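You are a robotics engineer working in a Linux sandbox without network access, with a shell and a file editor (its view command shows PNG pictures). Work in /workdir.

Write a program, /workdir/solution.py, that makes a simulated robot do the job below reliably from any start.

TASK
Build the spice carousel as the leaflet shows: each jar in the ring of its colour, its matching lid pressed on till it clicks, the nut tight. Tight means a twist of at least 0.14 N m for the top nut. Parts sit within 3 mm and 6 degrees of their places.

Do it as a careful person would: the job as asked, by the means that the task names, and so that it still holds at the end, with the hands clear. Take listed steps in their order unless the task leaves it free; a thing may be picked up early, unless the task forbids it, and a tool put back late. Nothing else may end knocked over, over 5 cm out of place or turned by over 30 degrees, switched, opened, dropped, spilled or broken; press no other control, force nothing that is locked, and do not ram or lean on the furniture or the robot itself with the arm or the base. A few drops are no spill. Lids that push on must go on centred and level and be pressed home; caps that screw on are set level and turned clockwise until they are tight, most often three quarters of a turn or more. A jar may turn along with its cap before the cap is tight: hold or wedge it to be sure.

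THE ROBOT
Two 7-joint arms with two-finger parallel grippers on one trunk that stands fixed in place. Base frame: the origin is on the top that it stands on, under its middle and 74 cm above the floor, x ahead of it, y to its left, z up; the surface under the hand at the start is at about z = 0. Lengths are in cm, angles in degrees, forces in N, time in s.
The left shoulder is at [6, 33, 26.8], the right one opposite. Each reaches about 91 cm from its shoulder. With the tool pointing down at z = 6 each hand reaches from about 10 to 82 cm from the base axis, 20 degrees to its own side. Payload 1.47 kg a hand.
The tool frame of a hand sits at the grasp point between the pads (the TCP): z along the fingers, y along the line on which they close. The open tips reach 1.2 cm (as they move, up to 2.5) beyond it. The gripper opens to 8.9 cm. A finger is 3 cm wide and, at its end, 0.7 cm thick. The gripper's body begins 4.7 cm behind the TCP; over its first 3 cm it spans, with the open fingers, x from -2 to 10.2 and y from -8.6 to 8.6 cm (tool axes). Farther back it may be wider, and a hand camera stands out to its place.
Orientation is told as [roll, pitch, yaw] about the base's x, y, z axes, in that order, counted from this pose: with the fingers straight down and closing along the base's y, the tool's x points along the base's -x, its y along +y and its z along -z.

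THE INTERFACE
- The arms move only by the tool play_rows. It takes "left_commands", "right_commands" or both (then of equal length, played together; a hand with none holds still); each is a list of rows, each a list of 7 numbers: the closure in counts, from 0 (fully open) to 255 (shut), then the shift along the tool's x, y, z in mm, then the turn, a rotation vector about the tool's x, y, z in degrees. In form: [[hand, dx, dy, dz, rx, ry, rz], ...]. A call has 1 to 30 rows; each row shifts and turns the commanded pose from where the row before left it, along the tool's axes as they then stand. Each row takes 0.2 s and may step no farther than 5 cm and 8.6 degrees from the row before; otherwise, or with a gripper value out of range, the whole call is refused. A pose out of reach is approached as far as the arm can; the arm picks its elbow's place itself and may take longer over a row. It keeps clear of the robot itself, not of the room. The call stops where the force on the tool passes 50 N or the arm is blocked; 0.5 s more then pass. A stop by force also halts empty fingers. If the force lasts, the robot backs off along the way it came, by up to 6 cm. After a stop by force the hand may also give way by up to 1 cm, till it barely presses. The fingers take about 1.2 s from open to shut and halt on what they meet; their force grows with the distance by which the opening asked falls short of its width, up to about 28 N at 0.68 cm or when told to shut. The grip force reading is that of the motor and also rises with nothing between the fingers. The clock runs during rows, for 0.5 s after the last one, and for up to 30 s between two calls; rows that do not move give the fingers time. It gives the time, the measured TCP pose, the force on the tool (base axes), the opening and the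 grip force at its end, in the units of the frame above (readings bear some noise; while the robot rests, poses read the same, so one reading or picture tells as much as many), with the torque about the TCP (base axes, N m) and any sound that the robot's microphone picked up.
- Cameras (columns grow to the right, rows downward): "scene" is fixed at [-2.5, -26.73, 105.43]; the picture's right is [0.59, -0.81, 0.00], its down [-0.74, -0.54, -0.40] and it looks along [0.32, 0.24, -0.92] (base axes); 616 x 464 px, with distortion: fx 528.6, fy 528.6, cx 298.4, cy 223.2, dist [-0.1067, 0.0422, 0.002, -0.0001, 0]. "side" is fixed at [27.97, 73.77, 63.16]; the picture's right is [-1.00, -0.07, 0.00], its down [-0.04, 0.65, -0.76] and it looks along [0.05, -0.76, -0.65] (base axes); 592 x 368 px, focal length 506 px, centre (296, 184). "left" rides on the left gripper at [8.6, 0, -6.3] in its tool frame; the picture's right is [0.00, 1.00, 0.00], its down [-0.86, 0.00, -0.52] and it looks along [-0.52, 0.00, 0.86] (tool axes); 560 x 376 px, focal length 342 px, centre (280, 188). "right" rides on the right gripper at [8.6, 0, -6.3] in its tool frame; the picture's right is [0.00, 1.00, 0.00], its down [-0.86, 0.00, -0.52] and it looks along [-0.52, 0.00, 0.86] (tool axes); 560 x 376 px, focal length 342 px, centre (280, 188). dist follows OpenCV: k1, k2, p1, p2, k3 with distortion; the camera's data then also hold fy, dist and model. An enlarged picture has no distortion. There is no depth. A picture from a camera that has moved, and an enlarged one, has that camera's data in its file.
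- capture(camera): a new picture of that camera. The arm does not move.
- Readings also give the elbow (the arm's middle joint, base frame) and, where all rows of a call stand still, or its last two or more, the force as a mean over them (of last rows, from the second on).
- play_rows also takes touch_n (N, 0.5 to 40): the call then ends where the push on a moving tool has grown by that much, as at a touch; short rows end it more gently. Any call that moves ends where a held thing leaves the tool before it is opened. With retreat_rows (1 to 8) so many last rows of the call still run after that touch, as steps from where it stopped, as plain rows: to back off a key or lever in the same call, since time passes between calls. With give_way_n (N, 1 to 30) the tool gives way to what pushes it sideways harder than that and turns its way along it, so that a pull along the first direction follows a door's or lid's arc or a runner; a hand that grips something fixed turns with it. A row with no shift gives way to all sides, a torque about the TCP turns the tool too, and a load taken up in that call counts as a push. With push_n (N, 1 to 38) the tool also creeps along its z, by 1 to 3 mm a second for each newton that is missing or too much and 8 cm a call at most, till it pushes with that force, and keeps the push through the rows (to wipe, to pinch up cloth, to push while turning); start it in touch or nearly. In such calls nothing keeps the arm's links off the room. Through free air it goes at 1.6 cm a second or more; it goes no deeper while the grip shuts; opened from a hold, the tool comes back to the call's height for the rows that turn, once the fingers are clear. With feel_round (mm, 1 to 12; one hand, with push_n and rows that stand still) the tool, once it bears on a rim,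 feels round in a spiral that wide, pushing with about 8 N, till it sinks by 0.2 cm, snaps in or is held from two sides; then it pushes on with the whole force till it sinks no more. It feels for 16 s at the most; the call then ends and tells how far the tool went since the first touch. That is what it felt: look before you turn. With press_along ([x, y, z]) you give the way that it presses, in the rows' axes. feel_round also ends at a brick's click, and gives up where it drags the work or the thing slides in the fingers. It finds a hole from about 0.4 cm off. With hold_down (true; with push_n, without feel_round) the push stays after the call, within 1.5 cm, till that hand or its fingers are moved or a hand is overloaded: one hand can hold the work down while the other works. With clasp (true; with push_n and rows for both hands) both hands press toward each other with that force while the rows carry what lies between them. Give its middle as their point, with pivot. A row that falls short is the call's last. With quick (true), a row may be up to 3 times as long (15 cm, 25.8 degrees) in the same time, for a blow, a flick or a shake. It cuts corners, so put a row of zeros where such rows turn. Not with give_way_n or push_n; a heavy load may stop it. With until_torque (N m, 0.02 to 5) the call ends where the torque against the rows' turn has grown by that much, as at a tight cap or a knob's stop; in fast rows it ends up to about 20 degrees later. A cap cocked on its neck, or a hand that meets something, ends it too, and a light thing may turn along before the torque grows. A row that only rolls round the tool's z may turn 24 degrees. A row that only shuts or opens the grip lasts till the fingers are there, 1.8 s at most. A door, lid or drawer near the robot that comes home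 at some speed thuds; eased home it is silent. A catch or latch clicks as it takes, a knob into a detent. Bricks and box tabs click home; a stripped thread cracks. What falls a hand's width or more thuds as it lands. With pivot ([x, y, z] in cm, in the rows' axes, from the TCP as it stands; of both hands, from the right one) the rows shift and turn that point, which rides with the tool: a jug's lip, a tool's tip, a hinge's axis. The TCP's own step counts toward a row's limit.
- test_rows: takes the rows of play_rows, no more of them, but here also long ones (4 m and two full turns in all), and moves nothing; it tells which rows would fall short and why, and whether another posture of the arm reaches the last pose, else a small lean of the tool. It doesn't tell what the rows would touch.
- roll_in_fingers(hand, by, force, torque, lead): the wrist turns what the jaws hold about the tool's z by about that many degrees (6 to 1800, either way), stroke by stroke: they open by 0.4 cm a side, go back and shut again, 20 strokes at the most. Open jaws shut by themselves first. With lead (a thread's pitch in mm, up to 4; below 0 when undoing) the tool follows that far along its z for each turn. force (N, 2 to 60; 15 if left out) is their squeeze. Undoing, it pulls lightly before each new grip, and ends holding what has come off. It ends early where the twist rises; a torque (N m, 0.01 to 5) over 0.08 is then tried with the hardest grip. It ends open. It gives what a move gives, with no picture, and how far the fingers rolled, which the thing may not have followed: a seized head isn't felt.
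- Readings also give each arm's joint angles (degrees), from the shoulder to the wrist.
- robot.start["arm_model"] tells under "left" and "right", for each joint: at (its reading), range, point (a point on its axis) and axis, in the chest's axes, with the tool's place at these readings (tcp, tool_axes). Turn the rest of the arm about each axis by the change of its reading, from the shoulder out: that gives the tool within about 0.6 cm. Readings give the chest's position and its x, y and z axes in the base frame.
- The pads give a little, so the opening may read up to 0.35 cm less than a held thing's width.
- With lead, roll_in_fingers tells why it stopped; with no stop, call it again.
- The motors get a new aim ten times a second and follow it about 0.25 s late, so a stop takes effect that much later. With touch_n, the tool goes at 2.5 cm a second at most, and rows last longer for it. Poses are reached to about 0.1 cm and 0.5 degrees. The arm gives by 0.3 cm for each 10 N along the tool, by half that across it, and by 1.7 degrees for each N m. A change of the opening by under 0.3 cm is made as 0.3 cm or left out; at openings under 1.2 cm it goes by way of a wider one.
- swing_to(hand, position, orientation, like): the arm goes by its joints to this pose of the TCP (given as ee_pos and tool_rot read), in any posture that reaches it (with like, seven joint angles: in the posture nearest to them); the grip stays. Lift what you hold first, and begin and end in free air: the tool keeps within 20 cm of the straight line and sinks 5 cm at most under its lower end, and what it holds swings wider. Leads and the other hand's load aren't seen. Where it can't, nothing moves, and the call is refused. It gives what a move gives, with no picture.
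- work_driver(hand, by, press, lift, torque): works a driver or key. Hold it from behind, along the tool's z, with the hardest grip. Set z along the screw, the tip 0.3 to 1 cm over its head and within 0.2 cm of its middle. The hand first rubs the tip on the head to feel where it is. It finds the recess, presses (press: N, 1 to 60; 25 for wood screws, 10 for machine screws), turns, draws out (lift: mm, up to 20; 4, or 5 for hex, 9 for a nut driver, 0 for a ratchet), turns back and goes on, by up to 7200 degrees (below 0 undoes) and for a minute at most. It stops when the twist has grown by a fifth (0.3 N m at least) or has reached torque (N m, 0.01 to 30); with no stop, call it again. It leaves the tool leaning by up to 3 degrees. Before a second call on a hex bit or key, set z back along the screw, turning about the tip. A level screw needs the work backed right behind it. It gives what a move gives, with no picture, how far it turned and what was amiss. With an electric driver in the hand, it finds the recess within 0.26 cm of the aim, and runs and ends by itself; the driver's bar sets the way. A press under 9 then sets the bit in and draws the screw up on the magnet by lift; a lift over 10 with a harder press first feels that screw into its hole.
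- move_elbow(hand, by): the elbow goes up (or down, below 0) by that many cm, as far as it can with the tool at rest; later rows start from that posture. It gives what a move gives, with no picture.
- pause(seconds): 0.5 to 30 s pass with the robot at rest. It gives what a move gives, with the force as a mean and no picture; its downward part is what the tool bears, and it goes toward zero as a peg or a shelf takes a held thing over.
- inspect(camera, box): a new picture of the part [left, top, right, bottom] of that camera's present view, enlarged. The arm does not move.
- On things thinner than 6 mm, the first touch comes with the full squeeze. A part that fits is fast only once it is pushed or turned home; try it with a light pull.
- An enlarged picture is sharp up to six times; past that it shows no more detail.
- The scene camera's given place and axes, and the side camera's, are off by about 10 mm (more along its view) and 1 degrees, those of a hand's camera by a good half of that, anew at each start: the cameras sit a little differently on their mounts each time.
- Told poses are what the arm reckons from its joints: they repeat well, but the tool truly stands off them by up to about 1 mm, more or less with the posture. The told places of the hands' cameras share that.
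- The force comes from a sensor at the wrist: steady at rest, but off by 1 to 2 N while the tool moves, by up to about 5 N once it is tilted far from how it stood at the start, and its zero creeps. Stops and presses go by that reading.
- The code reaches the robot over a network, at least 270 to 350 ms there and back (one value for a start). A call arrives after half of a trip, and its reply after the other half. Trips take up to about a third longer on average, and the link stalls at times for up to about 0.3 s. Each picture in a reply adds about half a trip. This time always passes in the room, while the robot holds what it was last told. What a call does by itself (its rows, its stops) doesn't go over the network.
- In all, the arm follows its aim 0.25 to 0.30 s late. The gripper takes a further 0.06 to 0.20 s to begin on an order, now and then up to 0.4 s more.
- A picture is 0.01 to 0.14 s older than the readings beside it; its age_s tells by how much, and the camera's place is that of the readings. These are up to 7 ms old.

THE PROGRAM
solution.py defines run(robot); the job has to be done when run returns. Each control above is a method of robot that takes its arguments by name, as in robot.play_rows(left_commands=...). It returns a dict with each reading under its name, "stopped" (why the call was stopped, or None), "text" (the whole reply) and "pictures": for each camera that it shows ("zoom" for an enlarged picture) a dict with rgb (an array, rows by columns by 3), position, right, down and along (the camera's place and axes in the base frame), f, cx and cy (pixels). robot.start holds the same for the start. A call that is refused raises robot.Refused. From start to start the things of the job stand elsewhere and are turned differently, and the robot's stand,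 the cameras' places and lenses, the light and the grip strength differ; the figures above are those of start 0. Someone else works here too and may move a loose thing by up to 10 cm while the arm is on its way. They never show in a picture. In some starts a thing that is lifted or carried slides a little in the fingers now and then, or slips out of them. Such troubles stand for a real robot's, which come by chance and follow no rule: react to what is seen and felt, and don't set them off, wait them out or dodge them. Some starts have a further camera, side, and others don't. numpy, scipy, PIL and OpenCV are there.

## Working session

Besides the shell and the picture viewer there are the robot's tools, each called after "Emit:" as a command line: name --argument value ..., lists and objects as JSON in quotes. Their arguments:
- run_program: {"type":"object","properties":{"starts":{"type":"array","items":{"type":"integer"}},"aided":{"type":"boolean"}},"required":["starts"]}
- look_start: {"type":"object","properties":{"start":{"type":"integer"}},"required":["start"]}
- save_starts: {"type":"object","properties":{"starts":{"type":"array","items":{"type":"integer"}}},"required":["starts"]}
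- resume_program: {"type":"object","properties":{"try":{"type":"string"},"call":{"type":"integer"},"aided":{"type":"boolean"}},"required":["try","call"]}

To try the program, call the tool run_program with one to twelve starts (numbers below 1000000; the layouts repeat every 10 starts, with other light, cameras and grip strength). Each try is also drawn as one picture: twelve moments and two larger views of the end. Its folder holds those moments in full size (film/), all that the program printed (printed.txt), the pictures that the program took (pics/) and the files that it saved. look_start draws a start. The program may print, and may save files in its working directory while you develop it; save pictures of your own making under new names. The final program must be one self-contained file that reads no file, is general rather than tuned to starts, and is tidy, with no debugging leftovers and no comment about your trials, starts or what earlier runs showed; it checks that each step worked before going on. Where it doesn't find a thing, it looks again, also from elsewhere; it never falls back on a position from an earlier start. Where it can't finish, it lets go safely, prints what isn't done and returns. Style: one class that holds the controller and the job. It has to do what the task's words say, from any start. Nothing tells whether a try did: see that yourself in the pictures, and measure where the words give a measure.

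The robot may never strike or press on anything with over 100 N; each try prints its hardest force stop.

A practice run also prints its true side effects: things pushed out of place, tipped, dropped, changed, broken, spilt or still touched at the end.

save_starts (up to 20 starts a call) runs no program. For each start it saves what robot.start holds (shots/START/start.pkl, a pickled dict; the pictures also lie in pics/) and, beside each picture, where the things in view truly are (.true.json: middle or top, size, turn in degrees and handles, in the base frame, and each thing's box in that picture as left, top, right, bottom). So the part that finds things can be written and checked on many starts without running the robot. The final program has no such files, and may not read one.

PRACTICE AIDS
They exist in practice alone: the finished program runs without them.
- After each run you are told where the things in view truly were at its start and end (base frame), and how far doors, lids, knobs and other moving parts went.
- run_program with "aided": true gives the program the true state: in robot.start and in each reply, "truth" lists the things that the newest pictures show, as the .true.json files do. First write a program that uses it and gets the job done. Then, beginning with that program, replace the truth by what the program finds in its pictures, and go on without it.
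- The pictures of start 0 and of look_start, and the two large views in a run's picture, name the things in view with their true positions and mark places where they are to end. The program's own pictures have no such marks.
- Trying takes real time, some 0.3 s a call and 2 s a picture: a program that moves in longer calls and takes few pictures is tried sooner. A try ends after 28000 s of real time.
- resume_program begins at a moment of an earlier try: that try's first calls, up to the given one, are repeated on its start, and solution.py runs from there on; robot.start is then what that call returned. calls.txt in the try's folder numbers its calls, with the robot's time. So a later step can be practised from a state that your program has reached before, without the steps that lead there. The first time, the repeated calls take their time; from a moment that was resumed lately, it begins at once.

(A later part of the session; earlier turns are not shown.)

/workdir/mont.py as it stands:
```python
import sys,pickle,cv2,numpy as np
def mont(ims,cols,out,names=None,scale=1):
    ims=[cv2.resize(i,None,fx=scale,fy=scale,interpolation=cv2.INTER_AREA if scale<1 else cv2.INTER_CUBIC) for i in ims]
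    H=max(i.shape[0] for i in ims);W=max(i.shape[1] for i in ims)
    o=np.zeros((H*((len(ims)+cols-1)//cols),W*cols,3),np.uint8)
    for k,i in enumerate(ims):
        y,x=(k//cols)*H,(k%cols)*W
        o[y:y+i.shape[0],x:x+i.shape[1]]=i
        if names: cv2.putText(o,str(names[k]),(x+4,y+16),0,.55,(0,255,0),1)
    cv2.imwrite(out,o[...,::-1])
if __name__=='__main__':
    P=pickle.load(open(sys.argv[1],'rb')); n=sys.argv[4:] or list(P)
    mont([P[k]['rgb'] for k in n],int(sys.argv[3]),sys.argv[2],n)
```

```bash
cd /workdir; cat src/p2_motion.py
```

```text
class Carousel:
    """The controller and the job. One hand works at a time; a step that goes wrong raises RuntimeError."""

    def __init__(self, robot):
        self.robot, self.state = robot, robot.start
        self.hand, self.held = 'right', None
        self.closure = dict.fromkeys(SIDE, 0)
        self.mount = {hand: np.zeros(7) for hand in SIDE}
        self.things, self.last_seen, self.rings = {}, {}, {}
        self.overviews, self.snags = [], []

    # ------------------------------------------------------------------ moving

    def reading(self, name):
        return np.array(self.state[f'{self.hand}_{name}'], float)

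    def pose(self):
        """The working hand's pose, with the yaw counted on through the wrist's whole range."""
        pose = np.r_[self.reading('ee_pos'), self.reading('tool_rot')]
        rough = bearing(SHOULDER[self.hand], pose) + SIDE[self.hand] * (self.reading('joint angles')[6] + 160)
        pose[5] = rough + wrap(pose[5] - rough)
        return pose

    def call(self, control, **arguments):
        """Runs a control, and keeps track of the held thing."""
        try:
            self.state = getattr(self.robot, control)(**arguments)
        except self.robot.Refused as refusal:
            raise RuntimeError(f'{control} was refused: {refusal}') from refusal
        thing = self.held
        if thing:
            pose = self.pose()
            thing.frame = axes_of(pose)
            thing.pos, thing.rot = pose[:3] + thing.frame @ thing.offset, thing.frame @ thing.attitude
            if 'left the tool' in self.state['text'] or self.reading('opening') < GRIPS[thing.kind].width - 1.:
                self.held = None
                self.lose(thing)
                raise RuntimeError(f'the {thing.name} slipped out of the fingers')
        return self.state

    def play(self, steps, **options):
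        rows = [[self.closure[self.hand], *map(float, step)] for step in steps]
        return self.call('play_rows', **{self.hand + '_commands': rows}, **options)

    def set_fingers(self, opening):
        self.closure[self.hand] = round(255 * (1 - opening / WIDEST))
        self.play(np.zeros((1, 6)))

    def steps(self, poses, step):
        """Rows through poses. They bend round the robot's stands, and a hanging jar round the rod."""
        keep_out = [(SHOULDER[self.hand], 24.), (np.zeros(3), 20.)]
        if self.held and self.held.kind == 'jar':
            keep_out.append((self.base().pos, 7.))
        path, t = [self.pose()], np.linspace(0, 1, 101)
        for goal in poses:
            line, along = path[-1] + np.outer(t, goal - path[-1]), unit(bearing(path[-1], goal))
            across = np.cross(UP, along)
            for centre, radius in keep_out:
                radius, aside = min(radius, *apart(line[[0, -1]], centre)), (line[:, :3] - centre) @ across
                needed = np.sqrt((radius ** 2 - ((line[:, :3] - centre) @ along) ** 2).clip(0))
                line[:, :3] += np.outer((needed - abs(aside)).clip(0), np.copysign(1, aside[50]) * across)
            swing = bearing(SHOULDER[self.hand], line)
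            line[:, 5] += swing - swing[0] - t * (swing[-1] - swing[0])
            change = np.diff(line, axis=0, prepend=line[:1])
            rows = np.cumsum(np.maximum(np.linalg.norm(change[:, :3], axis=1), np.linalg.norm(change[:, 3:], axis=1) / 1.8) / step + 1e-9)
            marks = np.linspace(0, rows[-1], int(rows[-1]) + 2)[1:]
            path += list(np.transpose([np.interp(marks, rows, column) for column in line.T]))
        path = np.array(path)
        axes = axes_of(path)
        return np.c_[10 * np.einsum('ni,nij->nj', np.diff(path[:, :3], axis=0), axes[:-1]),
                     Rotation.from_matrix(axes[:-1].transpose(0, 2, 1) @ axes[1:]).as_rotvec(degrees=True)]

    def move(self, *poses, step=None, **options):
        """Moves through poses. With touch_n, it returns False where a touch ended the move."""
        steps = self.steps(poses, step or (GRIPS[self.held.kind].step if self.held else 4.5))
        for first in range(0, len(steps), 30):
            stopped = self.play(steps[first:first + 30], **options)['stopped']
            if stopped and options:
                return False
            if stopped or 'out of reach' in self.state['text'] and np.linalg.norm(self.pose()[:3] - poses[-1][:3]) > .5:
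                raise RuntimeError(stopped or 'a pose was out of reach')
        return True

    def shift(self, by, **options):
        return self.move(self.pose() + np.r_[by, 0, 0, 0], **options)

    def route(self, goal):
        """The way to a pose over all that stands on the table."""
        start, level = self.pose(), self.cruise(self.held.kind if self.held else None)
        return [np.r_[pose[:2], level, pose[3:]] for pose in (start, goal) if pose[2] < level - .5] + [goal]

    @staticmethod
    def cruise(kind):
        return CRUISE if kind in (None, 'jar') else max(CRUISE, GRIPS[kind].height + 19.5)

    def travel(self, goal):
        self.move(*self.route(goal))

    def can_reach(self, *poses):
        rows = [[self.closure[self.hand], *map(float, step)] for step in self.steps(self.route(poses[0]) + list(poses[1:]), 15.)]
        try:
            return 'fall short' not in self.robot.test_rows(**{self.hand + '_commands': rows})['text']
        except self.robot.Refused:
            return False

    def withdraw(self):
        """Draws the hand back along its fingers, up to the cruising height."""
        if self.pose()[2] < CRUISE - .5:
            self.move(backed(self.pose(), CRUISE))

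    def park(self):
        self.travel(PARK[self.hand])
        if abs(self.reading('joint angles')[2]) > 100:
            self.call('swing_to', hand=self.hand, position=PARK[self.hand][:3].tolist(), orientation=PARK[self.hand][3:].tolist(),
                      like=[20, -60, -25, 140, -25, 90, -100])

    def use(self, hand):
        if hand != self.hand:
            self.park()
            self.hand = hand

    # ------------------------------------------------------------------ choosing how to hold

    def room(self, poses, points, but):
        """For each pose, the least gap between points in the tool's axes and what stands on the table."""
        world = poses[:, None, :3] + points @ axes_of(poses).transpose(0, 2, 1)
        # The leaflet leans back from just behind the farthest thing.
        gap = self.leaflet + .55 * world[..., 2] - world[..., 0]
        for x, y, radius, bottom, top in self.cylinders(but) + STANDS:
            if apart(poses[0], (x, y)) < radius + 25:
                beside, beyond = apart(world, (x, y)) - radius, np.maximum(bottom - world[..., 2], world[..., 2] - top)
                gap = np.minimum(gap, np.maximum(beside, beyond))
        return gap.min(1)

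    def roughness(self, patches):
        """How far from plain the survey showed patches of the table to be, as at a tray's rim."""
        spreads = []
        for view in self.overviews:
            pixels = project(view, patches)
            spread = np.linalg.norm(sample(view.lab, pixels).std(-2), axis=-1)
            spreads.append(np.where(sample(view.clear, pixels).min(-1) > .9, spread, 20))
        return np.sort(spreads, axis=0)[1]

    def stances(self, hand, kind, pos, tilts, but):
        """The ways for a hand to hold a thing standing at pos: (cost, hand, pose)."""
        grip, shoulder, found = GRIPS[kind], SHOULDER[hand], []
        gripper, around = gripper_points(grip.opening), np.arange(20, 296, 5)
        swept = np.vstack([gripper - back * UP for back in (0, 2, 5, 9)])
        for tilt in tilts:
            poses = np.array([grasp_pose(kind, pos, tilt, bearing(shoulder, pos) + SIDE[hand] * a) for a in around])
            axes = axes_of(poses)
            room = self.room(poses, swept, but)
            wrist = apart(poses[:, :3] - 25 * axes[:, :, 2], shoulder)
            cost = 4 * ramp(room, 1.2, .1) ** 2 + ramp(wrist, 24, 17) + 2 * ramp(wrist, 55, 72) + abs(tilt) / 30
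            cost += .5 * ramp(abs(around - 157), 100, 140) + 2 * ramp(-SIDE[hand] * pos[1], 0, 25)
            cost += abs(poses[:, 5] - self.pose()[5]) / 500 if hand == self.hand else .6
            cost += ramp(apart(pos, shoulder), 17, 12) * abs(around - 180) / 30
            if pos[2] < 1 and grip.height < 3:
                spots = [(x, side * (grip.opening / 2 + y), 2.) for side in (-1, 1) for x in (-1.5, 0, 1.5) for y in (0, .4, .8)]
                spots = (poses[:, None, :3] + spots @ axes.transpose(0, 2, 1)) * [1, 1, 0] + pos[2] * UP
                cost += ramp(self.roughness(spots.reshape(-1, 2, 9, 3)).max(1), 2, 8)
            for snag in self.snags:
                cost += 3 * (apart(snag, pos) < 2) * (abs(snag[4] - tilt) < 5) * ramp(abs(wrap(poses[:, 5] - snag[5], 180)), 50, 20)
            found += [(c, hand, pose) for c, pose, fits in zip(cost, poses, (room > .1) & (wrist > 16.5) & (wrist < 72)) if fits]
        return found

    def choose(self, stances, kind):
        """The best of the stances that the arm can reach; its hand becomes the working one."""
        for _ in range(12):
            if not stances:
                break
            _, hand, pose = min(stances, key=lambda stance: stance[0])
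            self.use(hand)
            hover = pose + np.r_[0, 0, self.cruise(kind) - pose[2], 0, 0, 0] if self.held else backed(pose, CRUISE)
            if self.can_reach(hover, pose):
                return pose[4:]
            stances = [s for s in stances if s[1] != hand or abs(s[2][4:] - pose[4:]).max() > 12]
        raise RuntimeError(f'there is no room or reach for the {kind}')

    def carry_pose(self, pos, tilt, yaw):
        """The pose that stands the held thing upright at pos."""
        axes = axes_of(np.r_[pos, 0, tilt, yaw])
        axis = axes @ self.held.attitude[:, 2]
        axes = turn(np.degrees(np.cross(axis, UP)).clip(-20, 20)) @ axes
        angles = Rotation.from_matrix(axes @ np.diag([-1., 1., -1.])).as_euler('xyz', degrees=True)
        return np.r_[pos - axes @ self.held.offset, angles[:2], yaw + wrap(angles[2] - yaw)]
```

```bash
cd /workdir; cat src/p3_vision.py
```

```text
    # ------------------------------------------------------------------ pictures

    def look(self):
        """Takes a picture with the working hand's camera."""
        picture = self.robot.capture(camera=self.hand)['pictures'][self.hand]
        u, _, vt = np.linalg.svd(np.array([picture['right'], picture['down'], picture['along']]).T)
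        rgb = cv2.GaussianBlur(picture['rgb'].astype(np.float32) / 255, (0, 0), .7)
        view = Record(hand=self.hand, pose=self.pose(), opening=self.reading('opening'),
                      lab=cv2.cvtColor(rgb, cv2.COLOR_RGB2Lab), centre=np.array([picture['cx'], picture['cy']]) - .5,
                      told=(np.array(picture['position'], float), u @ vt, picture['f']))
        self.remount(view)
        return view

    def remount(self, view):
        """Corrects a view's camera by the calibration, and marks what the fingers leave clear."""
        place, axes, f = view.told
        mount = self.mount[view.hand]
        view.eye, view.axes, view.f = place + axes @ mount[:3], axes @ turn(mount[3:6]), f * (1 + mount[6])
        view.clear = np.zeros(view.lab.shape[:2], np.float32)
        view.clear[3:-3, 3:-3] = 1
        half, tip, slack = view.opening / 2, tip_depth(view.opening), .1 if mount.any() else .6
        for side in (-1, 1):
            section = (half - slack, tip + slack), (half + 1.1 + slack, tip + slack), (half - slack, tip - 4), (half + 2.5, tip - 4.5)
            corners = np.array([(x, side * y, z) for x in (-1.5 - slack, 1.5 + slack) for y, z in section])
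            self.blank(view, view.pose[:3] + corners @ axes_of(view.pose).T)

    @staticmethod
    def blank(view, points):
        cv2.fillConvexPoly(view.clear, cv2.convexHull(project(view, points).round().astype(np.int32)), 0)

    def cylinders(self, but=()):
        """The solids of all things that stand somewhere."""
        return [(*t.pos[:2], radius, t.pos[2] + bottom, t.pos[2] + top) for t in self.things.values()
                if t.state in ('loose', 'fitted') and t.name not in but for radius, bottom, top in SHAPES[t.kind].solids]

    def visible(self, view, points, but=()):
        return (sample(view.clear, project(view, points)) > .9) & ~hidden(points, view.eye, self.cylinders(but))

    @staticmethod
    def flatten(view, height, middle, reach):
        """The picture as a map of a level plane: its corner, colours, edge directions and valid part."""
        rows, columns = view.clear.shape
        seen = np.array([cast(view, np.array(c), height)[:2] for c in product((0, columns), (0, rows))])
        low = np.maximum(seen.min(0), np.subtract(middle[:2], reach))
        high = np.maximum(np.minimum(seen.max(0), np.add(middle[:2], reach)), low + 1)
        xs, ys = np.arange(low[0], high[0], GRID), np.arange(low[1], high[1], GRID)
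        pixels = project(view, np.stack(np.broadcast_arrays(xs[None], ys[:, None], height), -1)).astype(np.float32)
        blur = GRID / 2 * view.f / np.linalg.norm(view.eye - [*middle[:2], height])
        lab = cv2.remap(cv2.GaussianBlur(view.lab, (0, 0), blur) if blur > .7 else view.lab, pixels, None, cv2.INTER_LINEAR)
        valid = cv2.erode(cv2.remap(view.clear, pixels, None, cv2.INTER_NEAREST), np.ones((3, 3)))
        dx, dy = (cv2.Sobel(lab, -1, a, 1 - a, scale=1 / 8) for a in (1, 0))
        xx, yy, xy = (cv2.transform(a * b, np.ones((1, 3))) for a, b in ((dx, dx), (dy, dy), (dx, dy)))
        return Record(low=low, lab=lab, valid=valid, edges=((xx - yy) + 2j * xy) / (xx + yy + 1) * valid)

    @staticmethod
    def around(image, radius, order=0, width=.08):
        """At each place of a map, the mean over a circle round it, weighted by a harmonic of the bearing."""
        t = np.arange(-int(radius / GRID) - 4, int(radius / GRID) + 5) * GRID
        z = t[None] + 1j * t[:, None]
        kernel = np.exp(-.5 * ((abs(z) - radius) / width) ** 2)
        kernel = kernel / kernel.sum() * np.exp(-1j * order * np.angle(z))
        pairs = [(image.real, kernel.real)] + ([(-image.imag, kernel.imag)] if np.iscomplexobj(image) else [])
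        return sum(cv2.filter2D(a.astype(np.float32), -1, b, borderType=cv2.BORDER_CONSTANT) for a, b in pairs)

    def detect(self, view, kind, middle=(27., -5.), reach=(29., 60.), floor=FLOOR):
        """Places where the view shows the top of a thing of this kind, the likeliest first."""
        radius, top = SHAPES[kind].face
        plan = self.flatten(view, floor + top, middle, np.add(reach, radius + RING_PITCH * (kind == 'turntable')))
        score = self.around(plan.edges, radius, 2, .15 if kind in ('turntable', 'foot', 'nut') else .08)
        score /= np.maximum(self.around(plan.valid, radius), .75)
        if kind == 'turntable':
            rings = np.maximum(score - .3, 0)
            pattern = self.around(rings + 0j, RING_PITCH, 8, .15) + 1j * self.around(-1j * rings, RING_PITCH, 8, .15)
            score = np.tanh(abs(pattern) * 12)
        elif kind in ('washer', 'sleeve'):
            score = np.sqrt(score.clip(0) * self.around(plan.edges, .58, 2).clip(0))
        peaks = (score == maximum_filter(score, 21)) & (score > .35) & (plan.valid > 0)
        bearings, found = np.arange(0, 360, 10), []
        spokes = unit(bearings)[:, :2] / GRID
        for i, j in np.argwhere(peaks[1:-1, 1:-1]) + 1:
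            cell = np.array([k + (a - c) / (2 * (a - 2 * b + c) - 1e-9)
                             for k, (a, b, c) in ((j, score[i, j - 1:j + 2]), (i, score[i - 1:i + 2, j]))])
            face = np.median(sample(plan.lab, cell + .76 * radius * spokes), axis=0)
            core = sample(plan.lab, cell + .3 * spokes)[:, 0].mean()
            busy = sample(abs(plan.edges), cell + np.array([.25, .4, .55])[:, None, None] * radius * spokes).mean()
            grey, pierced = ramp(np.hypot(*face[1:]) / (face[0] + 10), .45, .3), ramp(face[0] - core, 3, 12)
            likeness = {'foot': grey * ramp(face[0], 65, 50), 'nut': grey * ramp(face[0], 50, 35), 'turntable': 1.,
                        'washer': grey * pierced, 'sleeve': (1 - grey) * pierced, 'lid': ramp(busy, .65, .3),
                        'jar': grey * ramp(face[0], 30, 45) * (.6 + .4 * ramp(busy, .15, .35))}[kind]
            holes = -sample(plan.lab, cell + HOLE_PITCH * spokes)[:, 0] @ np.exp(6j * np.radians(bearings))
            pos = np.r_[plan.low + GRID * cell, floor]
            if score[i, j] * likeness > .35 and (abs(pos[:2] - middle[:2]) < reach).all():
                found.append(Record(kind=kind, view=view, pos=pos, pixel=project(view, pos + top * UP),
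                                    score=score[i, j] * likeness,
                                    yaw=-np.angle(pattern[i, j], deg=True) / 8 if kind == 'turntable' else np.angle(holes, deg=True) / 6))
        return sorted(found, key=lambda f: -f.score)

    # ------------------------------------------------------------------ fitting shapes to pictures

    def pieces(self, thing, holes):
        """The round shapes that a thing is made of or carries, with their places on it."""
        pieces = [(thing.kind, np.zeros(3))]
        if thing.kind == 'jar' and holes:
            pieces += [('hole', place) for place in np.vstack([np.zeros(3), HOLE_PITCH * unit(np.arange(0, 360, 60))])]
        if thing.kind == 'turntable':
            pieces += [('ring', RING_PITCH * unit(45 * k)) for k in range(8)]
        return pieces + [(rider.kind, self.seat(rider)) for rider in self.riders(thing)]

    def outline(self, thing, view, holes):
        """Points on the edges of a thing that the view should show, their directions and outward normals."""
        eye, parts, solids = (view.eye - thing.pos) @ thing.rot, [], []
        for kind, place in self.pieces(thing, holes):
            for radius, height, side in SHAPES[kind].rims:
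                out = unit(np.linspace(0, 360, int(np.clip(16 * radius, 8, 80)), endpoint=False))
                points = place + radius * out + height * UP
                facing = ((eye - points) * out).sum(1) / np.linalg.norm(eye - points, axis=1)
                parts.append(np.hstack([points, np.cross(UP, out), out])[side * facing >= .05 * abs(side)])
            for radius, bottom, top in SHAPES[kind].solids:
                solids.append((*place[:2], radius, place[2] + bottom, place[2] + top))
                if top - bottom > 1.2 and apart(eye, place) > 1.5 * radius:
                    spread = np.degrees(np.arccos(radius / apart(eye, place)))
                    for out in unit(bearing(place, eye) + np.array([-spread, spread])):
                        heights = np.arange(bottom + .3, top - .2, .35)
                        parts.append([np.r_[place + radius * out + h * UP, UP, out] for h in heights])
        parts = np.vstack(parts)
        parts = parts[~hidden(parts[:, :3], eye, solids)]
        parts = parts[self.visible(view, thing.pos + parts[:, :3] @ thing.rot.T, [thing.name] + [r.name for r in self.riders(thing)])]
        return parts[:, :3], parts[:, 3:6], parts[:, 6:]

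    def trace(self, thing, view, window):
        """Finds a thing's edges within a window (cm) of where they are expected."""
        points, along, out = self.outline(thing, view, holes=window < .2)
        world = thing.pos + (points + thing.swell * out) @ thing.rot.T
        pixels = project(view, world)
        tangent = project(view, world + .01 * along @ thing.rot.T) - pixels
        tangent /= np.linalg.norm(tangent, axis=1, keepdims=True) + 1e-9
        normal = tangent[:, ::-1] * [1, -1]
        scale = view.f / np.linalg.norm(view.eye - (world.mean(0) if len(world) else thing.pos))
        width = max(2., round(window * scale))
        steps = np.arange(-width - 1, width + 1.1, .5)
        lines = pixels[:, None] + steps[:, None] * normal[:, None]
        profile = sum(sample(view.lab, lines + k * tangent[:, None]) for k in (-1, 0, 1)) / 3
        slope, steps = np.linalg.norm(profile[:, 2:] - profile[:, :-2], axis=2), steps[2:-2]
        peak = (slope[:, 1:-1] >= slope[:, 2:]) & (slope[:, 1:-1] >= slope[:, :-2])
        best = np.argmax(peak * np.sqrt(slope[:, 1:-1]) * np.exp(-(steps / width) ** 2), axis=1)
        a, b, c = (slope[np.arange(len(best)), best + k] for k in range(3))
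        offset = steps[best] + (.25 * (a - c) / np.minimum(a - 2 * b + c, -1e-6)).clip(-.5, .5)
        weight = ramp(b, .7, 3.) * (b >= np.maximum(a, c))
        return Record(thing=thing, view=view, points=points, out=out, normal=normal, weight=weight, soft=width / 3,
                      pixels=pixels + offset[:, None] * normal,
                      match=(ramp(b, .7, 1.5) * (weight > 0) * (abs(offset) < max(.8, .06 * scale))).sum() / max(len(b), 15))

    def adjust(self, things, marks, slack, calibrate):
        """One robust Gauss-Newton step of the things' poses, and maybe the camera mounts, toward the marks.

        slack says how far each thing may stray from its prior: shift, turn and a swelling of its radii.
        """
        first = {id(t): 14 + 7 * k for k, t in enumerate(things)}
        strayed = np.concatenate([self.mount[hand] * calibrate for hand in SIDE] + [t.strayed for t in things])
        mount_slack = np.array([1., 1., 1.5, 1., 1., 1., .002]) if calibrate else np.full(7, 1e-6)
        prior = np.concatenate([mount_slack] * 2 + [slack(t) for t in things]) ** -2.
        blocks = []
        for m in marks:
            thing, view = m.thing, m.view
            arm = (m.points + thing.swell * m.out) @ thing.rot.T
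            q = (thing.pos + arm - view.eye) @ view.axes
            lateral = (m.normal * q[:, :2]).sum(1) / q[:, 2]
            by_q = view.f / q[:, 2:] * np.c_[m.normal, -lateral]
            by_world = by_q @ view.axes.T
            jacobian = np.c_[-by_q, np.radians(np.cross(by_q, q)), view.f * lateral, by_world @ thing.frame,
                             np.radians(np.cross(arm, by_world)) @ thing.frame, (by_world * (m.out @ thing.rot.T)).sum(1)]
            columns = np.r_[np.arange(7) + 7 * (view.hand == 'right'), np.arange(7) + first[id(thing)]]
            miss = (m.normal * (project(view, thing.pos + arm) - m.pixels)).sum(1)
            blocks.append((jacobian, columns, miss, m.weight * 2 / np.sqrt(1 + m.weight.sum() / 20), m.soft))
        step = np.zeros(len(prior))
        for _ in range(5):
            hessian, gradient = np.diag(prior), prior * strayed
            for jacobian, columns, miss, weight, soft in blocks:
                weighted = jacobian.T * weight / (1 + ((miss + jacobian @ step[columns]) / soft) ** 2)
                hessian[np.ix_(columns, columns)] += weighted @ jacobian
                gradient[columns] += weighted @ miss
            step = -np.linalg.solve(hessian, gradient)
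        for thing in things:
            change = step[first[id(thing)]:][:7]
            thing.strayed = thing.strayed + change
            thing.pos, thing.rot = thing.pos + thing.frame @ change[:3], turn(thing.frame @ change[3:6]) @ thing.rot
            thing.swell += change[6]
        if calibrate:
            self.mount = {hand: self.mount[hand] + step[7 * k:7 * k + 7] for k, hand in enumerate(SIDE)}
            for view in {id(m.view): m.view for m in marks}.values():
                self.remount(view)

    def slack(self, thing):
        if thing.state == 'held':
            return np.array([.3, .05, .3, .7, 3., 2., .02])
        if thing.state == 'fitted':
            rocking = .8 if any(t.kind == 'jar' and t.state == 'fitted' for t in self.things.values()) else .05
            return np.array([.3, .3, .06, rocking, rocking, 10., .02])
        return np.array([1., 1., .02 if thing.kind == 'foot' else .25, .01, .01, 10., .03])

    def fit(self, things, windows=(.4, .3, .19, .12, .1), calibrate=False):
        """Fits things to the views that show them; returns the share of edges matched in the last one."""
        for thing in things:
            thing.strayed, thing.swell = np.zeros(7), 0.
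        for window in windows:
            marks = [self.trace(thing, view, window) for thing in things for view in thing.views]
            self.adjust(things, marks, self.slack, calibrate)
        return self.trace(things[-1], things[-1].views[-1], .15).match

    # ------------------------------------------------------------------ telling things and colours apart

    @staticmethod
    def new_thing(found):
        return Record(name=None, kind=found.kind, colour=None, state='loose', pos=found.pos.copy(), rot=turn(found.yaw * UP),
                      views=[found.view], frame=np.eye(3), strayed=np.zeros(7), swell=0.)

    def tint(self, thing, points, views):
        """The median colour of points on a thing; views that show a jar's side count for more."""
        points, colours = thing.pos + points @ thing.rot.T, []
        for view in views:
            keep = self.visible(view, points, but=(thing.name,))
            if thing.kind == 'jar':
                sight = (view.eye - points) / np.linalg.norm(view.eye - points, axis=1, keepdims=True)
                facing = ((points - thing.pos)[:, :2] * sight[:, :2]).sum(1) / 2
                keep = np.repeat(np.arange(len(points)), (keep * (10 * facing).clip(0) ** 2).astype(int))
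            colours.append(sample(view.lab, project(view, points[keep])))
        colours = np.vstack(colours)
        return np.median(colours, axis=0) if len(colours) else None

    def colour_gaps(self, thing, views):
        circle = unit(np.arange(0, 360, 10))
        tint = self.tint(thing, 2.07 * circle + 6.35 * UP if thing.kind == 'jar' else 1.4 * circle + 1.6 * UP, views)
        return np.array([1.5 if tint is None else colour_gap(tint, colour) for colour in COLOURS])

    def gather(self, found, reach):
        """Groups the finds of several views into things, those seen best first."""
        groups = []
        for f in sorted(found, key=lambda f: -f.score):
            top = SHAPES[f.kind].face[1]
            f.pos = cast(f.view, f.pixel, top + (0. if f.kind == 'foot' else FLOOR)) - top * UP
            near = [g for g in groups if g.kind == f.kind and apart(g.pos, f.pos) < reach]
            if not near:
                groups.append(self.new_thing(f))
                groups[-1].finds = [f]
            elif all(v is not f.view for v in near[0].views):
                near[0].views.append(f.view)
                near[0].finds.append(f)
                near[0].pos = np.mean([other.pos for other in near[0].finds], axis=0)
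        for group in groups:
            group.score = sum(f.score ** 2 for f in group.finds)
        return sorted(groups, key=lambda g: -g.score)

    def explained(self, thing):
        """Whether a find is the robot's stand, or lies where another thing is known to be."""
        taken = STANDS + [c for c in self.cylinders(but=(thing.name,)) if c[3] < thing.pos[2] + SHAPES[thing.kind].solids[-1][2]]
        return any(apart(thing.pos, c) < c[2] + SHAPES[thing.kind].solids[0][0] - 1. for c in taken)

    def take_stock(self, found):
        """Names the things still missing among the finds of several views."""
        groups = [g for g in self.gather(found, .9) if len(g.views) > 1]
        for kind in KINDS:
            names = [f'{colour} {kind}' for colour in COLOURS] if kind in ('jar', 'lid') else [kind]
            wanted = [k for k, name in enumerate(names) if name not in self.things]
            choice = []
            for group in groups:
                if wanted and group.kind == kind and not self.explained(group) and all(apart(group.pos, g.pos) > 3.5 for g in choice):
                    choice.append(group)
            if not choice:
                continue
            gaps = np.array([self.colour_gaps(g, g.views)[wanted] if len(names) > 1 else [0.] for g in choice])
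            cost = gaps.clip(0, 2) - np.array([np.log(g.score) for g in choice])[:, None]
            for i, j in zip(*linear_sum_assignment(cost)):
                if gaps[i, j] < 1.:
                    thing = choice[i]
                    thing.name, thing.colour = names[wanted[j]], list(COLOURS)[wanted[j]] if len(names) > 1 else None
                    self.things[thing.name] = thing

    def calibrate(self, found):
        """Finds how the hand cameras truly sit, by making the views of the same things agree."""
        for reach, soft in ((2.5, 6.), (2.5, 3.), (1.2, 1.5), (.8, 1.)):
            groups = [g for g in self.gather([f for f in found if f.score > .6], reach) if len(g.views) > 2]
            marks = [Record(thing=g, view=f.view, points=np.tile(SHAPES[g.kind].face[1] * UP, (2, 1)), out=np.zeros((2, 3)),
                            normal=np.eye(2), pixels=f.pixel, weight=np.full(2, .3), soft=soft) for g in groups for f in g.finds]
            self.adjust(groups, marks, self.slack, True)
        self.take_stock(found)
        if self.things:
            self.fit(list(self.things.values()), (.4, .3, .3, .19, .12, .1), calibrate=True)

    def read_rings(self):
        """Tells which ring of the turntable has which colour."""
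        table, circle = self.things['turntable'], 2.43 * unit(np.arange(0, 360, 10)) + 1.8 * UP
        tints = [self.tint(table, RING_PITCH * unit(45 * k) + circle, table.views) for k in range(8)]
        gaps = np.array([[1.5 if tint is None else colour_gap(tint, colour) for tint in tints] for colour in COLOURS])
        self.rings = dict(zip(COLOURS, 45 * linear_sum_assignment(gaps.clip(0, 3))[1]))
```

```bash
cd /workdir; cat src/p4_job.py; cat src/dev.py
```

```text
    # ------------------------------------------------------------------ keeping track of things

    def survey(self):
        """Looks over the table with both hands, calibrates their cameras and takes stock."""
        for hand, looks in SURVEY.items():
            self.use(hand)
            for look in looks:
                try:
                    self.travel(viewpoint(*look))
                except RuntimeError as trouble:
                    print('Looking from short of a viewpoint:', trouble)
                self.overviews.append(self.look())
        self.calibrate([found for view in self.overviews for kind in KINDS for found in self.detect(view, kind)])
        self.leaflet = max([45.] + [t.pos[0] + SHAPES[t.kind].solids[0][0] + .5 for t in self.things.values()])
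        note('survey', self)  #D

    def lose(self, thing):
        self.last_seen[thing.name] = self.things.pop(thing.name).pos

    def view_of(self, place, around):
        """A view of a place from the nearer hand, turned about so far, or None where it can't get there."""
        self.use(min(SIDE, key=lambda hand: abs(apart(place, SHOULDER[hand]) - 30) - 8 * (hand == self.hand)))
        for other in sorted(range(60, 280, 40), key=lambda a: abs(a - around)):
            pose = viewpoint(place, 37, bearing(SHOULDER[self.hand], place) + SIDE[self.hand] * other, 10)
            if apart(pose, SHOULDER[self.hand]) > 20 and self.can_reach(pose):
                self.travel(pose)
                return self.look()
        return None

    def find(self, name):
        """The thing of this name. If it isn't known, looks round where it was and then all over the table."""
        if name in self.things:
            return self.things[name]
        near, found = self.last_seen.get(name, np.array([30., 0., 0.])), []
        places = sorted((np.array([x, y, 0.]) for x in (15, 30, 44) for y in range(-45, 46, 18)), key=lambda p: apart(p, near))
        self.set_fingers(WIDEST)
        for place, around in product([near] + places, (140, 220)):
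            view = self.view_of(place, around)
            found += self.detect(view, name.split()[-1]) if view else []
            self.take_stock(found)
            if name in self.things:
                self.fit([self.things[name]])
                note('found', self, self.things[name])  #D
                return self.things[name]
        raise RuntimeError(f'the {name} is nowhere to be seen')

    def sight(self, thing):
        """Checks from close by that a loose thing is where it is thought to be, and refines its place."""
        view, known = self.look(), thing.pos
        finds = self.detect(view, thing.kind, known, (3., 3.), known[2])
        log('  sight', thing.name, [(round(float(f.score), 2), (f.pos - known)[:2].round(2).tolist()) for f in finds])  #D
        if not any(apart(found.pos, known) < 1. for found in finds):
            self.lose(thing)
            raise RuntimeError(f'the {thing.name} is not where it was')
        thing.pos = min((found.pos for found in finds), key=lambda pos: apart(pos, known))
        thing.views = thing.views[-1:] + [view]
        match = self.fit([thing])
        note('sight', self, thing, match, known)  #D
        if apart(thing.pos, known) > .5:
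            raise RuntimeError(f'the {thing.name} has been moved')

    def base(self):
        """The part that the carousel's places are counted from."""
        table = self.things.get('turntable')
        return table if table and table.state == 'fitted' else self.things['foot']

    def riders(self, thing):
        if thing.state != 'fitted' or thing is not self.base():
            return []
        return [t for t in self.things.values() if t.state == 'fitted' and t is not thing]

    def seat(self, thing):
        """A part's home in the base's axes."""
        aside = RING_PITCH * unit(self.rings[thing.colour]) if thing.colour else 0.
        return aside + (SEATS[thing.kind].home - SEATS[self.base().kind].home) * UP

    def spin(self, table, view):
        """How the turntable is turned, by where the view shows the rings' colours."""
        yaws, circle, score = np.arange(0, 360, 1.5), unit(np.arange(0, 360, 15)), 0
        for colour, angle in self.rings.items():
            pixels = project(view, table.pos + RING_PITCH * unit(yaws + angle)[:, None] + np.multiply.outer([2.43, 3.], circle)[:, None] + 1.8 * UP)
            on, off = ramp(colour_gap(sample(view.lab, pixels), colour), 1.2, .6)
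            score += ((on - off) * sample(view.clear, pixels).min(0)).sum(1)
        return yaws[np.argmax(score)]

    def sight_carousel(self, view, fresh):
        """Fits the carousel to a view, and to the one before unless it may have stirred since."""
        base = self.base()
        known, home = base.pos, SEATS[base.kind].home
        base.views = ([] if fresh and base.kind != 'foot' else base.views[-3:]) + [view]
        if fresh:
            base.pos = np.r_[known[:2], home]
            base.rot = turn(self.spin(base, view) * UP) if base.kind == 'turntable' else np.eye(3)
        match = self.fit([base])
        note('carousel', self, base, match, known)  #D
        for rider in self.riders(base):
            rider.pos, rider.rot = base.pos + base.rot @ self.seat(rider), base.rot

    def sight_held(self):
        """Measures how the held thing sits in the fingers; returns the view, with that thing blanked out."""
        thing, view = self.held, self.look()
        before = thing.offset, thing.attitude  #D
        thing.views = [view]
        match = self.fit([thing])
        thing.offset, thing.attitude = (thing.pos - view.pose[:3]) @ thing.frame, thing.frame.T @ thing.rot
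        note('held', self, thing, match, before)  #D
        for radius, bottom, top in SHAPES[thing.kind].solids:
            rims = np.vstack([(radius + .15) * unit(np.arange(0, 360, 10)) + height * UP for height in (bottom - .1, top + .1)])
            self.blank(view, thing.pos + rims @ thing.rot.T)
        return view

    # ------------------------------------------------------------------ picking up and putting down

    def pick(self, thing):
        """Takes a loose thing and lifts it; returns the tilt of the tool."""
        kind, grip = thing.kind, GRIPS[thing.kind]
        stances = [(cost + 4 * (not self.suits(kind, hand, pose[4])), hand, pose) for side in SIDE
                   for cost, hand, pose in self.stances(side, kind, thing.pos, grip.tilts, (thing.name,))]
        tilt, yaw = self.choose(stances, kind)
        log('PICK', thing.name, self.hand, tilt, round(yaw), thing.pos.round(2))  #D
        self.set_fingers(grip.opening)
        self.travel(backed(grasp_pose(kind, thing.pos, tilt, yaw), CRUISE))
        thing.views = []
        self.sight(thing)
        self.move(backed(grasp_pose(kind, thing.pos, tilt, yaw), 12.5))
        self.sight(thing)
        pose = grasp_pose(kind, thing.pos, tilt, yaw)
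        if not self.move(backed(pose, 11.5), pose, step=.5, touch_n=4):
            if self.pose()[2] > pose[2] + .45:
                self.snags.append(pose)
                raise RuntimeError(f'the fingers met something beside the {thing.name}')
            self.shift(.3 * UP)
        self.set_fingers(0.)
        if abs(self.reading('opening') - grip.width) > .4:
            self.set_fingers(grip.opening)
            raise RuntimeError(f'the fingers missed the {thing.name}')
        pose, self.last_seen[thing.name] = self.pose(), thing.pos
        self.held, thing.state, thing.frame = thing, 'held', axes_of(pose)
        thing.offset, thing.attitude = (thing.pos - pose[:3]) @ thing.frame * [1, 0, 1], thing.frame.T @ thing.rot
        self.play(np.zeros((1,6)))  #D
        self.sight_held()  #D
        self.shift(1.5 * UP, step=.8)
        if apart(thing.pos, SHOULDER[self.hand]) < 18:
            self.withdraw()
        return tilt

    def suits(self, kind, hand, tilt):
        """Whether a part held like this can go straight to its place."""
        farthest = apart(self.base().pos, SHOULDER[hand]) + RING_PITCH * (kind in ('jar', 'lid'))
        return farthest < 69 and (kind == 'sleeve' or tilt == GRIPS[kind].tilts[0])

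    def release(self, state):
        thing, self.held = self.held, None
        thing.state, thing.frame, thing.views = state, np.eye(3), []
        self.set_fingers(GRIPS[thing.kind].opening)
        return thing

    def free_spot(self, thing):
        """A plain place with room round it that both hands can reach."""
        radius = SHAPES[thing.kind].solids[0][0]
        spots = np.array([(x, y, FLOOR) for x in np.arange(16, 45, 1.5) for y in np.arange(-40, 41, 1.5)])
        disc = np.vstack([share * (radius + .7) * unit(np.arange(0, 360, 20)) for share in (.4, .7, 1.)])
        taken = self.cylinders((thing.name,)) + [(*self.base().pos[:2], 12.)] + [(*s[:2], 18.) for s in SHOULDER.values()]
        room = np.min([apart(spots, c) - c[2] for c in taken], axis=0) - radius
        stretch = np.max([apart(spots, shoulder) for shoulder in SHOULDER.values()], axis=0)
        cost = 6 * ramp(room, 5, 1) ** 2 + 20 * (room < 1) + self.roughness(spots[:, None] + disc) + stretch / 30
        log('  spot', spots[np.argmin(cost)], cost.min().round(1), room[np.argmin(cost)].round(1))  #D
        return spots[np.argmin(cost)]

    def set_down(self, spot):
        """Stands the held thing on the table."""
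        thing = self.held
        tilt = min(GRIPS[thing.kind].tilts, key=lambda t: abs(t - self.pose()[4]))
        tilt, yaw = self.choose(self.stances(self.hand, thing.kind, spot, (tilt,), ()), thing.kind)
        self.travel(self.carry_pose(spot + 10 * UP, tilt, yaw))
        self.sight_held()
        if not self.move(self.carry_pose(spot + .8 * UP, tilt, yaw), step=.5, touch_n=4) and thing.pos[2] > 1.2:
            raise RuntimeError(f'the {thing.name} met something on its way down')
        self.shift(-1.5 * UP, step=.15, touch_n=3)
        self.release('loose')
        thing.rot = turn(bearing(np.zeros(3), thing.rot[:, 0]) * UP)
        self.withdraw()

    # ------------------------------------------------------------------ the steps

    def target(self, thing, height):
        """Where a part's underside has to be at a height on its way home."""
        if thing.kind == 'lid':
            below = self.things[thing.colour + ' jar']
            return np.r_[(below.pos + 7.5 * below.rot[:, 2])[:2], height]
        base = self.base()
        entry = self.seat(thing) + (SEATS[thing.kind].entry - SEATS[thing.kind].home) * UP
        return np.r_[(base.pos + base.rot @ entry)[:2], height]

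    def aim(self, thing, fresh):
        """Looks at the held part and at its place."""
        view = self.sight_held()
        if thing.kind != 'turntable':
            self.sight_carousel(view, fresh)
        if thing.kind == 'lid' and not fresh:
            jar = self.things[thing.colour + ' jar']
            jar.views, known = self.base().views, jar.pos
            jar.rot = jar.rot @ turn(self.holes(jar) * UP)
            match = self.fit([jar])
            note('jar', self, jar, match, known)  #D

    def holes(self, jar):
        """How a jar's pattern of holes is turned."""
        bearings = np.arange(0, 360, 10)
        points = jar.pos + (HOLE_PITCH * unit(bearings) + 8.05 * UP) @ jar.rot.T
        shade = sum(sample(view.clear, pixels) * (light.mean() - light) for view in jar.views
                    for pixels in [project(view, points)] for light in [sample(view.lab, pixels)[:, 0]])
        return np.angle(shade @ np.exp(6j * np.radians(bearings)), deg=True) / 6

    def bring(self, thing, tilt):
        """Carries the held part to just over its place."""
        kind, seat = thing.kind, SEATS[thing.kind]
        but = [t.name for t in self.things.values() if (t.colour == thing.colour if thing.colour else t.state == 'fitted')]
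        planned = None
        for _ in range(3):
            place = self.target(thing, seat.rest)
            if planned is not None and apart(place, planned) < .5:
                break
            planned, (tilt, yaw) = place, self.choose(self.stances(self.hand, kind, place, (tilt,), but), kind)
            log('BRING', thing.name, tilt, round(yaw), place.round(2))  #D
            self.travel(self.carry_pose(self.target(thing, self.cruise(kind) - GRIPS[kind].height), tilt, yaw))
            self.aim(thing, fresh=True)
        self.guarded(self.carry_pose(self.target(thing, seat.peek), tilt, yaw))
        self.aim(thing, fresh=False)
        pose = self.carry_pose(self.target(thing, seat.entry + .5), tilt, yaw)
        self.guarded(pose)
        self.move(pose)

    def guarded(self, pose):
        if not self.move(pose, step=.5, touch_n=5):
            raise RuntimeError(f'the {self.held.name} met something on its way down')

    def lower(self, thing):
        """Lowers the held part till it rests. It feels for the way in, and eases the part where it binds."""
        seat, hanging = SEATS[thing.kind], self.reading('ft_force')
        for _ in range(8):
            entering = thing.pos[2] > seat.entry - .4
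            depth = min(thing.pos[2] - seat.rest + .5, 2.5 if entering else 20.)
            touched = not self.shift(-depth * UP, step=.15 if entering else .5, touch_n=5)
            log('  lower', touched, thing.pos.round(2), (self.reading('ft_force') - hanging).round(1))  #D
            if thing.pos[2] < seat.rest + .3 and touched:
                return
            if thing.pos[2] < seat.rest - .4:
                break
            if touched and thing.pos[2] > seat.entry - .4:
                self.play(np.zeros((3, 6)), push_n=8, feel_round=5, press_along=(-UP @ thing.frame).tolist())
                log('  feel', thing.pos.round(2), self.state['text'][-300:])  #D
                if thing.pos[2] > seat.entry - .3:
                    break
            elif touched:
                self.shift((self.reading('ft_force') - hanging) * [.015, .015, 0] + .1 * UP)
        raise RuntimeError(f'the {thing.name} would not go into its place')

    def tighten(self, nut):
        """Screws the nut down, from where it rests on the thread."""
        self.held, nut.state, turned = None, 'fitted', 0.
        for _ in range(5):
            reply = self.call('roll_in_fingers', hand=self.hand, by=720, force=20, torque=.2, lead=1.25)
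            turned += abs(reply['fingers rolled'])
            if 'torque asked for' in reply['text']:
                break
        log('  nut', turned, self.pose().round(2))  #D

    def press(self, lid):
        """Presses the lid on till it clicks."""
        clicked = 'heard' in self.play(np.zeros((12, 6)), push_n=28)['text']
        log('  press', clicked, lid.pos.round(2), self.reading('ft_force'))  #D
        self.release('fitted')

    def install(self, thing):
        """Fetches a part and fits it."""
        tilt = self.pick(thing)
        if not self.suits(thing.kind, self.hand, tilt):
            self.set_down(self.free_spot(thing))
            return
        self.bring(thing, tilt)
        self.lower(thing)
        if thing.kind == 'nut':
            self.tighten(thing)
        elif thing.kind == 'lid':
            self.press(thing)
        else:
            self.release('fitted')
        self.things['foot'].state = 'fitted'
        self.move(backed(self.pose(), max(CRUISE, self.pose()[2] + 4)))
        self.sight_carousel(self.look(), fresh=True)

    def recover(self):
        """Brings the hand clear and empty after a step went wrong."""
        if self.held:
            self.set_down(self.last_seen[self.held.name])
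        self.withdraw()

    def run(self):
        todo = ['washer', 'turntable', 'sleeve', 'nut'] + [f'{colour} {kind}' for kind in ('jar', 'lid') for colour in COLOURS]
        try:
            self.survey()
            self.find('foot')
            self.find('turntable')
            self.read_rings()
            for name in list(todo):
                for _ in range(6):
                    thing = self.find(name)
                    try:
                        self.install(thing)
                    except RuntimeError as trouble:
                        print(f'Trying again, as {trouble}.')
                        log('TROUBLE', trouble)  #D
                        self.recover()
                    if thing.state == 'fitted':
                        todo.remove(name)
                        break
                else:
                    raise RuntimeError(f'the {name} could not be fitted')
            self.park()
        except RuntimeError as trouble:
            print(f'Giving up, as {trouble}. Not done: {", ".join(todo)}.')


def run(robot):
    Carousel(robot).run()


# ---- development only
import pickle, copy, time, traceback
np.set_printoptions(suppress=True, linewidth=200, precision=2)
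TN={'carousel foot':'foot','thrust washer':'washer','spice turntable':'turntable','bamboo sleeve':'sleeve','top nut':'nut'}
for a,b in zip('cayenne mace turmeric thyme poppy sumac nigella sesame'.split(),COLOURS): TN[a+' jar']=b+' jar'; TN[b+' jar lid']=b+' lid'
DEV=Record(t=0,n=0,truth={},snaps=[],job=None,out=[])
def log(*a):
    with open('log.txt','a') as f: print('%4d %6.1f'%(DEV.n,DEV.t),*a,file=f)
def bare(t):
    return Record(**{k:copy.copy(v) for k,v in vars(t).items() if k not in('views','finds')},views=[])
def err(t):
    T=DEV.truth.get(t.name)
    if T is None: return ''
    h=SHAPES[t.kind].solids[-1][2] if t.kind!='nut' else 3.5
    return 'err %s tilt %s'%((t.pos+t.rot[:,2]*h/2-T['centre']).round(2).tolist(),T['tilt'])
def lean(R): return np.degrees(R[:2,2]).round(1).tolist()
def note(tag,job,t=None,match=0,before=None):
    if tag=='survey':
        log('survey',len(job.things),job.mount['left'].round(3),job.mount['right'].round(3),'leaflet %.1f'%job.leaflet)
        for t in job.things.values(): log('   ',t.name,t.pos.round(2),len(t.views),err(t))
    elif tag=='held':
        log('  held',t.name,'m %.2f'%match,'off',t.offset.round(2),'d',(t.offset-before[0]).round(2),'lean',lean(t.rot),'sw %.2f'%t.swell,'op',job.reading('opening'),err(t))
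    else:
        log(' ',tag,t.name,'m %.2f'%match,t.pos.round(2),'d',(t.pos-before).round(2) if before is not None else '','lean',lean(t.rot),'yaw %.1f'%bearing([0,0],t.rot[:,0]),'sw %.2f'%t.swell,err(t))
class Spy:
    def __init__(s,robot): s.r=robot; s.start=robot.start; s.Refused=robot.Refused
    def __getattr__(s,name):
        def f(**kw):
            r=getattr(s.r,name)(**kw); DEV.n+=1; j=DEV.job; h=j.hand
            if name=='test_rows':
                if 'fall short' in r['text']: log('    test:',r['text'][:200].replace('\n',' '))
                return r
            DEV.t=r.get('time_s',DEV.t)
            if name=='capture':
                T=r.get('truth') or []; DEV.truth={TN.get(t['name'],t['name']):t for t in (T['things'] if isinstance(T,dict) else T)}
                DEV.snaps.append(dict(n=DEV.n,hand=kw['camera'],state={k:v for k,v in j.state.items() if k not in('pictures','text','truth')},truth=DEV.truth,
                    pic={k:v for k,v in r['pictures'][kw['camera']].items() if k!='rgb'},things={k:bare(t) for k,t in j.things.items()},mount=dict(j.mount),rings=j.rings))
                if len(DEV.snaps)%10==0: pickle.dump(DEV.snaps,open('snaps.pkl','wb'))
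            else:
                extra=[l[:230] for l in r['text'].split('\n') if not l.startswith(('left_','right_','chest','time_s','stops so far')) and 'joints allow' not in l]
                with open('moves.txt','a') as o: print('%4d %6.1f'%(DEV.n,DEV.t),name,h,len(kw.get(h+'_commands',[])),{k:v for k,v in kw.items() if 'commands' not in k},r[h+'_ee_pos'],r[h+'_tool_rot'],'F',r[h+'_ft_force'],'T',r[h+'_ft_torque'],'op',r[h+'_opening'],r[h+'_gripper_force'],'J',[round(x) for x in r[h+'_joint angles']],extra,file=o)
                extra=[l for l in extra if 'as much as was asked' not in l]
                if extra: log('    >>',extra)
            return r
        return f
def run(robot):
    DEV.job=Carousel(Spy(robot)); t0=time.time()
    try: DEV.job.run()
    except Exception: print(traceback.format_exc()[-900:])
    pickle.dump(DEV.snaps,open('snaps.pkl','wb')); log('END real %.0f'%(time.time()-t0))
```

```bash
cd /workdir; cat lg.sh sn.py off.py t7.py; ls runs; nproc; free -g
```

```text
#!/bin/bash
# compact log viewer: lg.sh run [grep pattern]
grep -E '^ *[0-9]+ +[0-9.]+ ' runs/$1/log.txt | grep -E "${2:-.}" | sed -e 's/np.float32//g; s/  */ /g; s/, /,/g; s/ tilt 0//; s/-0\.0\b/0/g; s/\b0\././g; s/\[ /[/g; s/ \]/]/g' | cut -c1-${3:-150}
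import pickle,glob,sys,cv2,numpy as np
from mont import mont
def snaps(run):
    S=pickle.load(open('runs/%s/snaps.pkl'%run,'rb')); F=[f for f in sorted(glob.glob('runs/%s/pics/*.png'%run),key=lambda f:int(f.split('/')[-1].split('_')[0])) if not f.split('/')[-1].startswith('000')]
    for s,f in zip(S,F): s['file']=f
    return {s['n']:s for s in S if 'file' in s}
def rgb(s): return cv2.imread(s['file'])[...,::-1]
if __name__=='__main__':
    S=snaps(sys.argv[1]); n=[int(a) for a in sys.argv[3:]]
    if not n: print(list(S))
    else: mont([rgb(S[k]) for k in n],int(sys.argv[2]),'view/a.png',n,.75 if int(sys.argv[2])>2 else 1)
# offline replay helpers
import pickle,time,build,copy
from sn import snaps,rgb
from mont import mont
exec(build.src); exec(open('src/dev.py').read().split('class Spy')[0])
def log(*a): print(*a)
def job_at(s,things=None,mount=None):
    j=Carousel(Record(start=s['state'])); j.hand=s['hand']; j.things=copy.deepcopy(s['things'] if things is None else things); j.mount=dict(mount or s['mount']); j.rings=s['rings']; DEV.truth=s['truth']
    return j
def view_at(j,s):
    j.hand=s['hand']; j.state=s['state']; j.robot=Record(capture=lambda camera:{'pictures':{camera:dict(s['pic'],rgb=rgb(s))}}); DEV.truth=s['truth']
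    return j.look()
def surveyed(run):
    S=snaps(run); L=list(S.values()); j=job_at(L[14]); j.overviews=[view_at(j,s) for s in L[:14]]; return j,S
def show(v): return (cv2.cvtColor(v.lab,cv2.COLOR_Lab2RGB)*255).clip(0,255).astype(np.uint8)
def overlay(j,v,things,zoom=2,box=None):
    im=cv2.resize(show(v),None,fx=zoom,fy=zoom,interpolation=cv2.INTER_CUBIC)
    for t in things:
        for u in project(v,t.pos+j.outline(t,v,True)[0]@t.rot.T): cv2.circle(im,tuple(np.round((u+.5)*zoom-.5).astype(int)),1,(0,255,255),-1)
    return im if box is None else im[box[1]*zoom:box[3]*zoom,box[0]*zoom:box[2]*zoom]
from off import *
ims=[]
for run in ('016_start0','016_start2','016_start13'):
    j,S=surveyed(run)
    xs,ys=np.arange(75,-12,-.2),np.arange(70,-75,-.2); P=np.stack(np.broadcast_arrays(xs[:,None],ys[None],0.),-1); A=[]
    for v in j.overviews:
        px=project(v,P); l=sample(v.lab,px); l[(sample(v.clear,px)<.9)|(((P-v.eye)@v.axes)[...,2]<1)]=np.nan; A.append(l)
    m=np.nan_to_num(np.nanmedian(A,0)).astype(np.float32); im=(cv2.cvtColor(m,cv2.COLOR_Lab2RGB)*330).clip(0,255).astype(np.uint8)
    for x in range(-10,75,10): cv2.putText(im,'%d'%x,(0,int((75-x)*5)+4),0,.4,(0,255,0)); im[int((75-x)*5),::6]=(0,255,0)
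    for y in range(-70,71,10): cv2.putText(im,'%d'%y,(int((70-y)*5)-8,430),0,.4,(0,255,0)); im[::6,min(int((70-y)*5),724)]=(0,255,0)
    ims.append(im)
sat=np.hypot(m[...,1],m[...,2])/(m[...,0]+10); ims.append(np.repeat((sat*400).clip(0,255).astype(np.uint8)[...,None],3,2))
mont(ims,2,'view/a.png')
002_start0
003_start0
004_start0
005_start0
006_start0
007_start0
008_start0
009_start0
010_start0
011_start0
012_start13
012_start14
012_start17
012_start2
012_start5
012_start6
013_start0
014_start0
014_start13
014_start2
015_start2
016_start0
016_start13
016_start2
2
               total        used        free      shared  buff/cache   available
Mem:               3           0           3           0           0           3
Swap:              0           0           0
```

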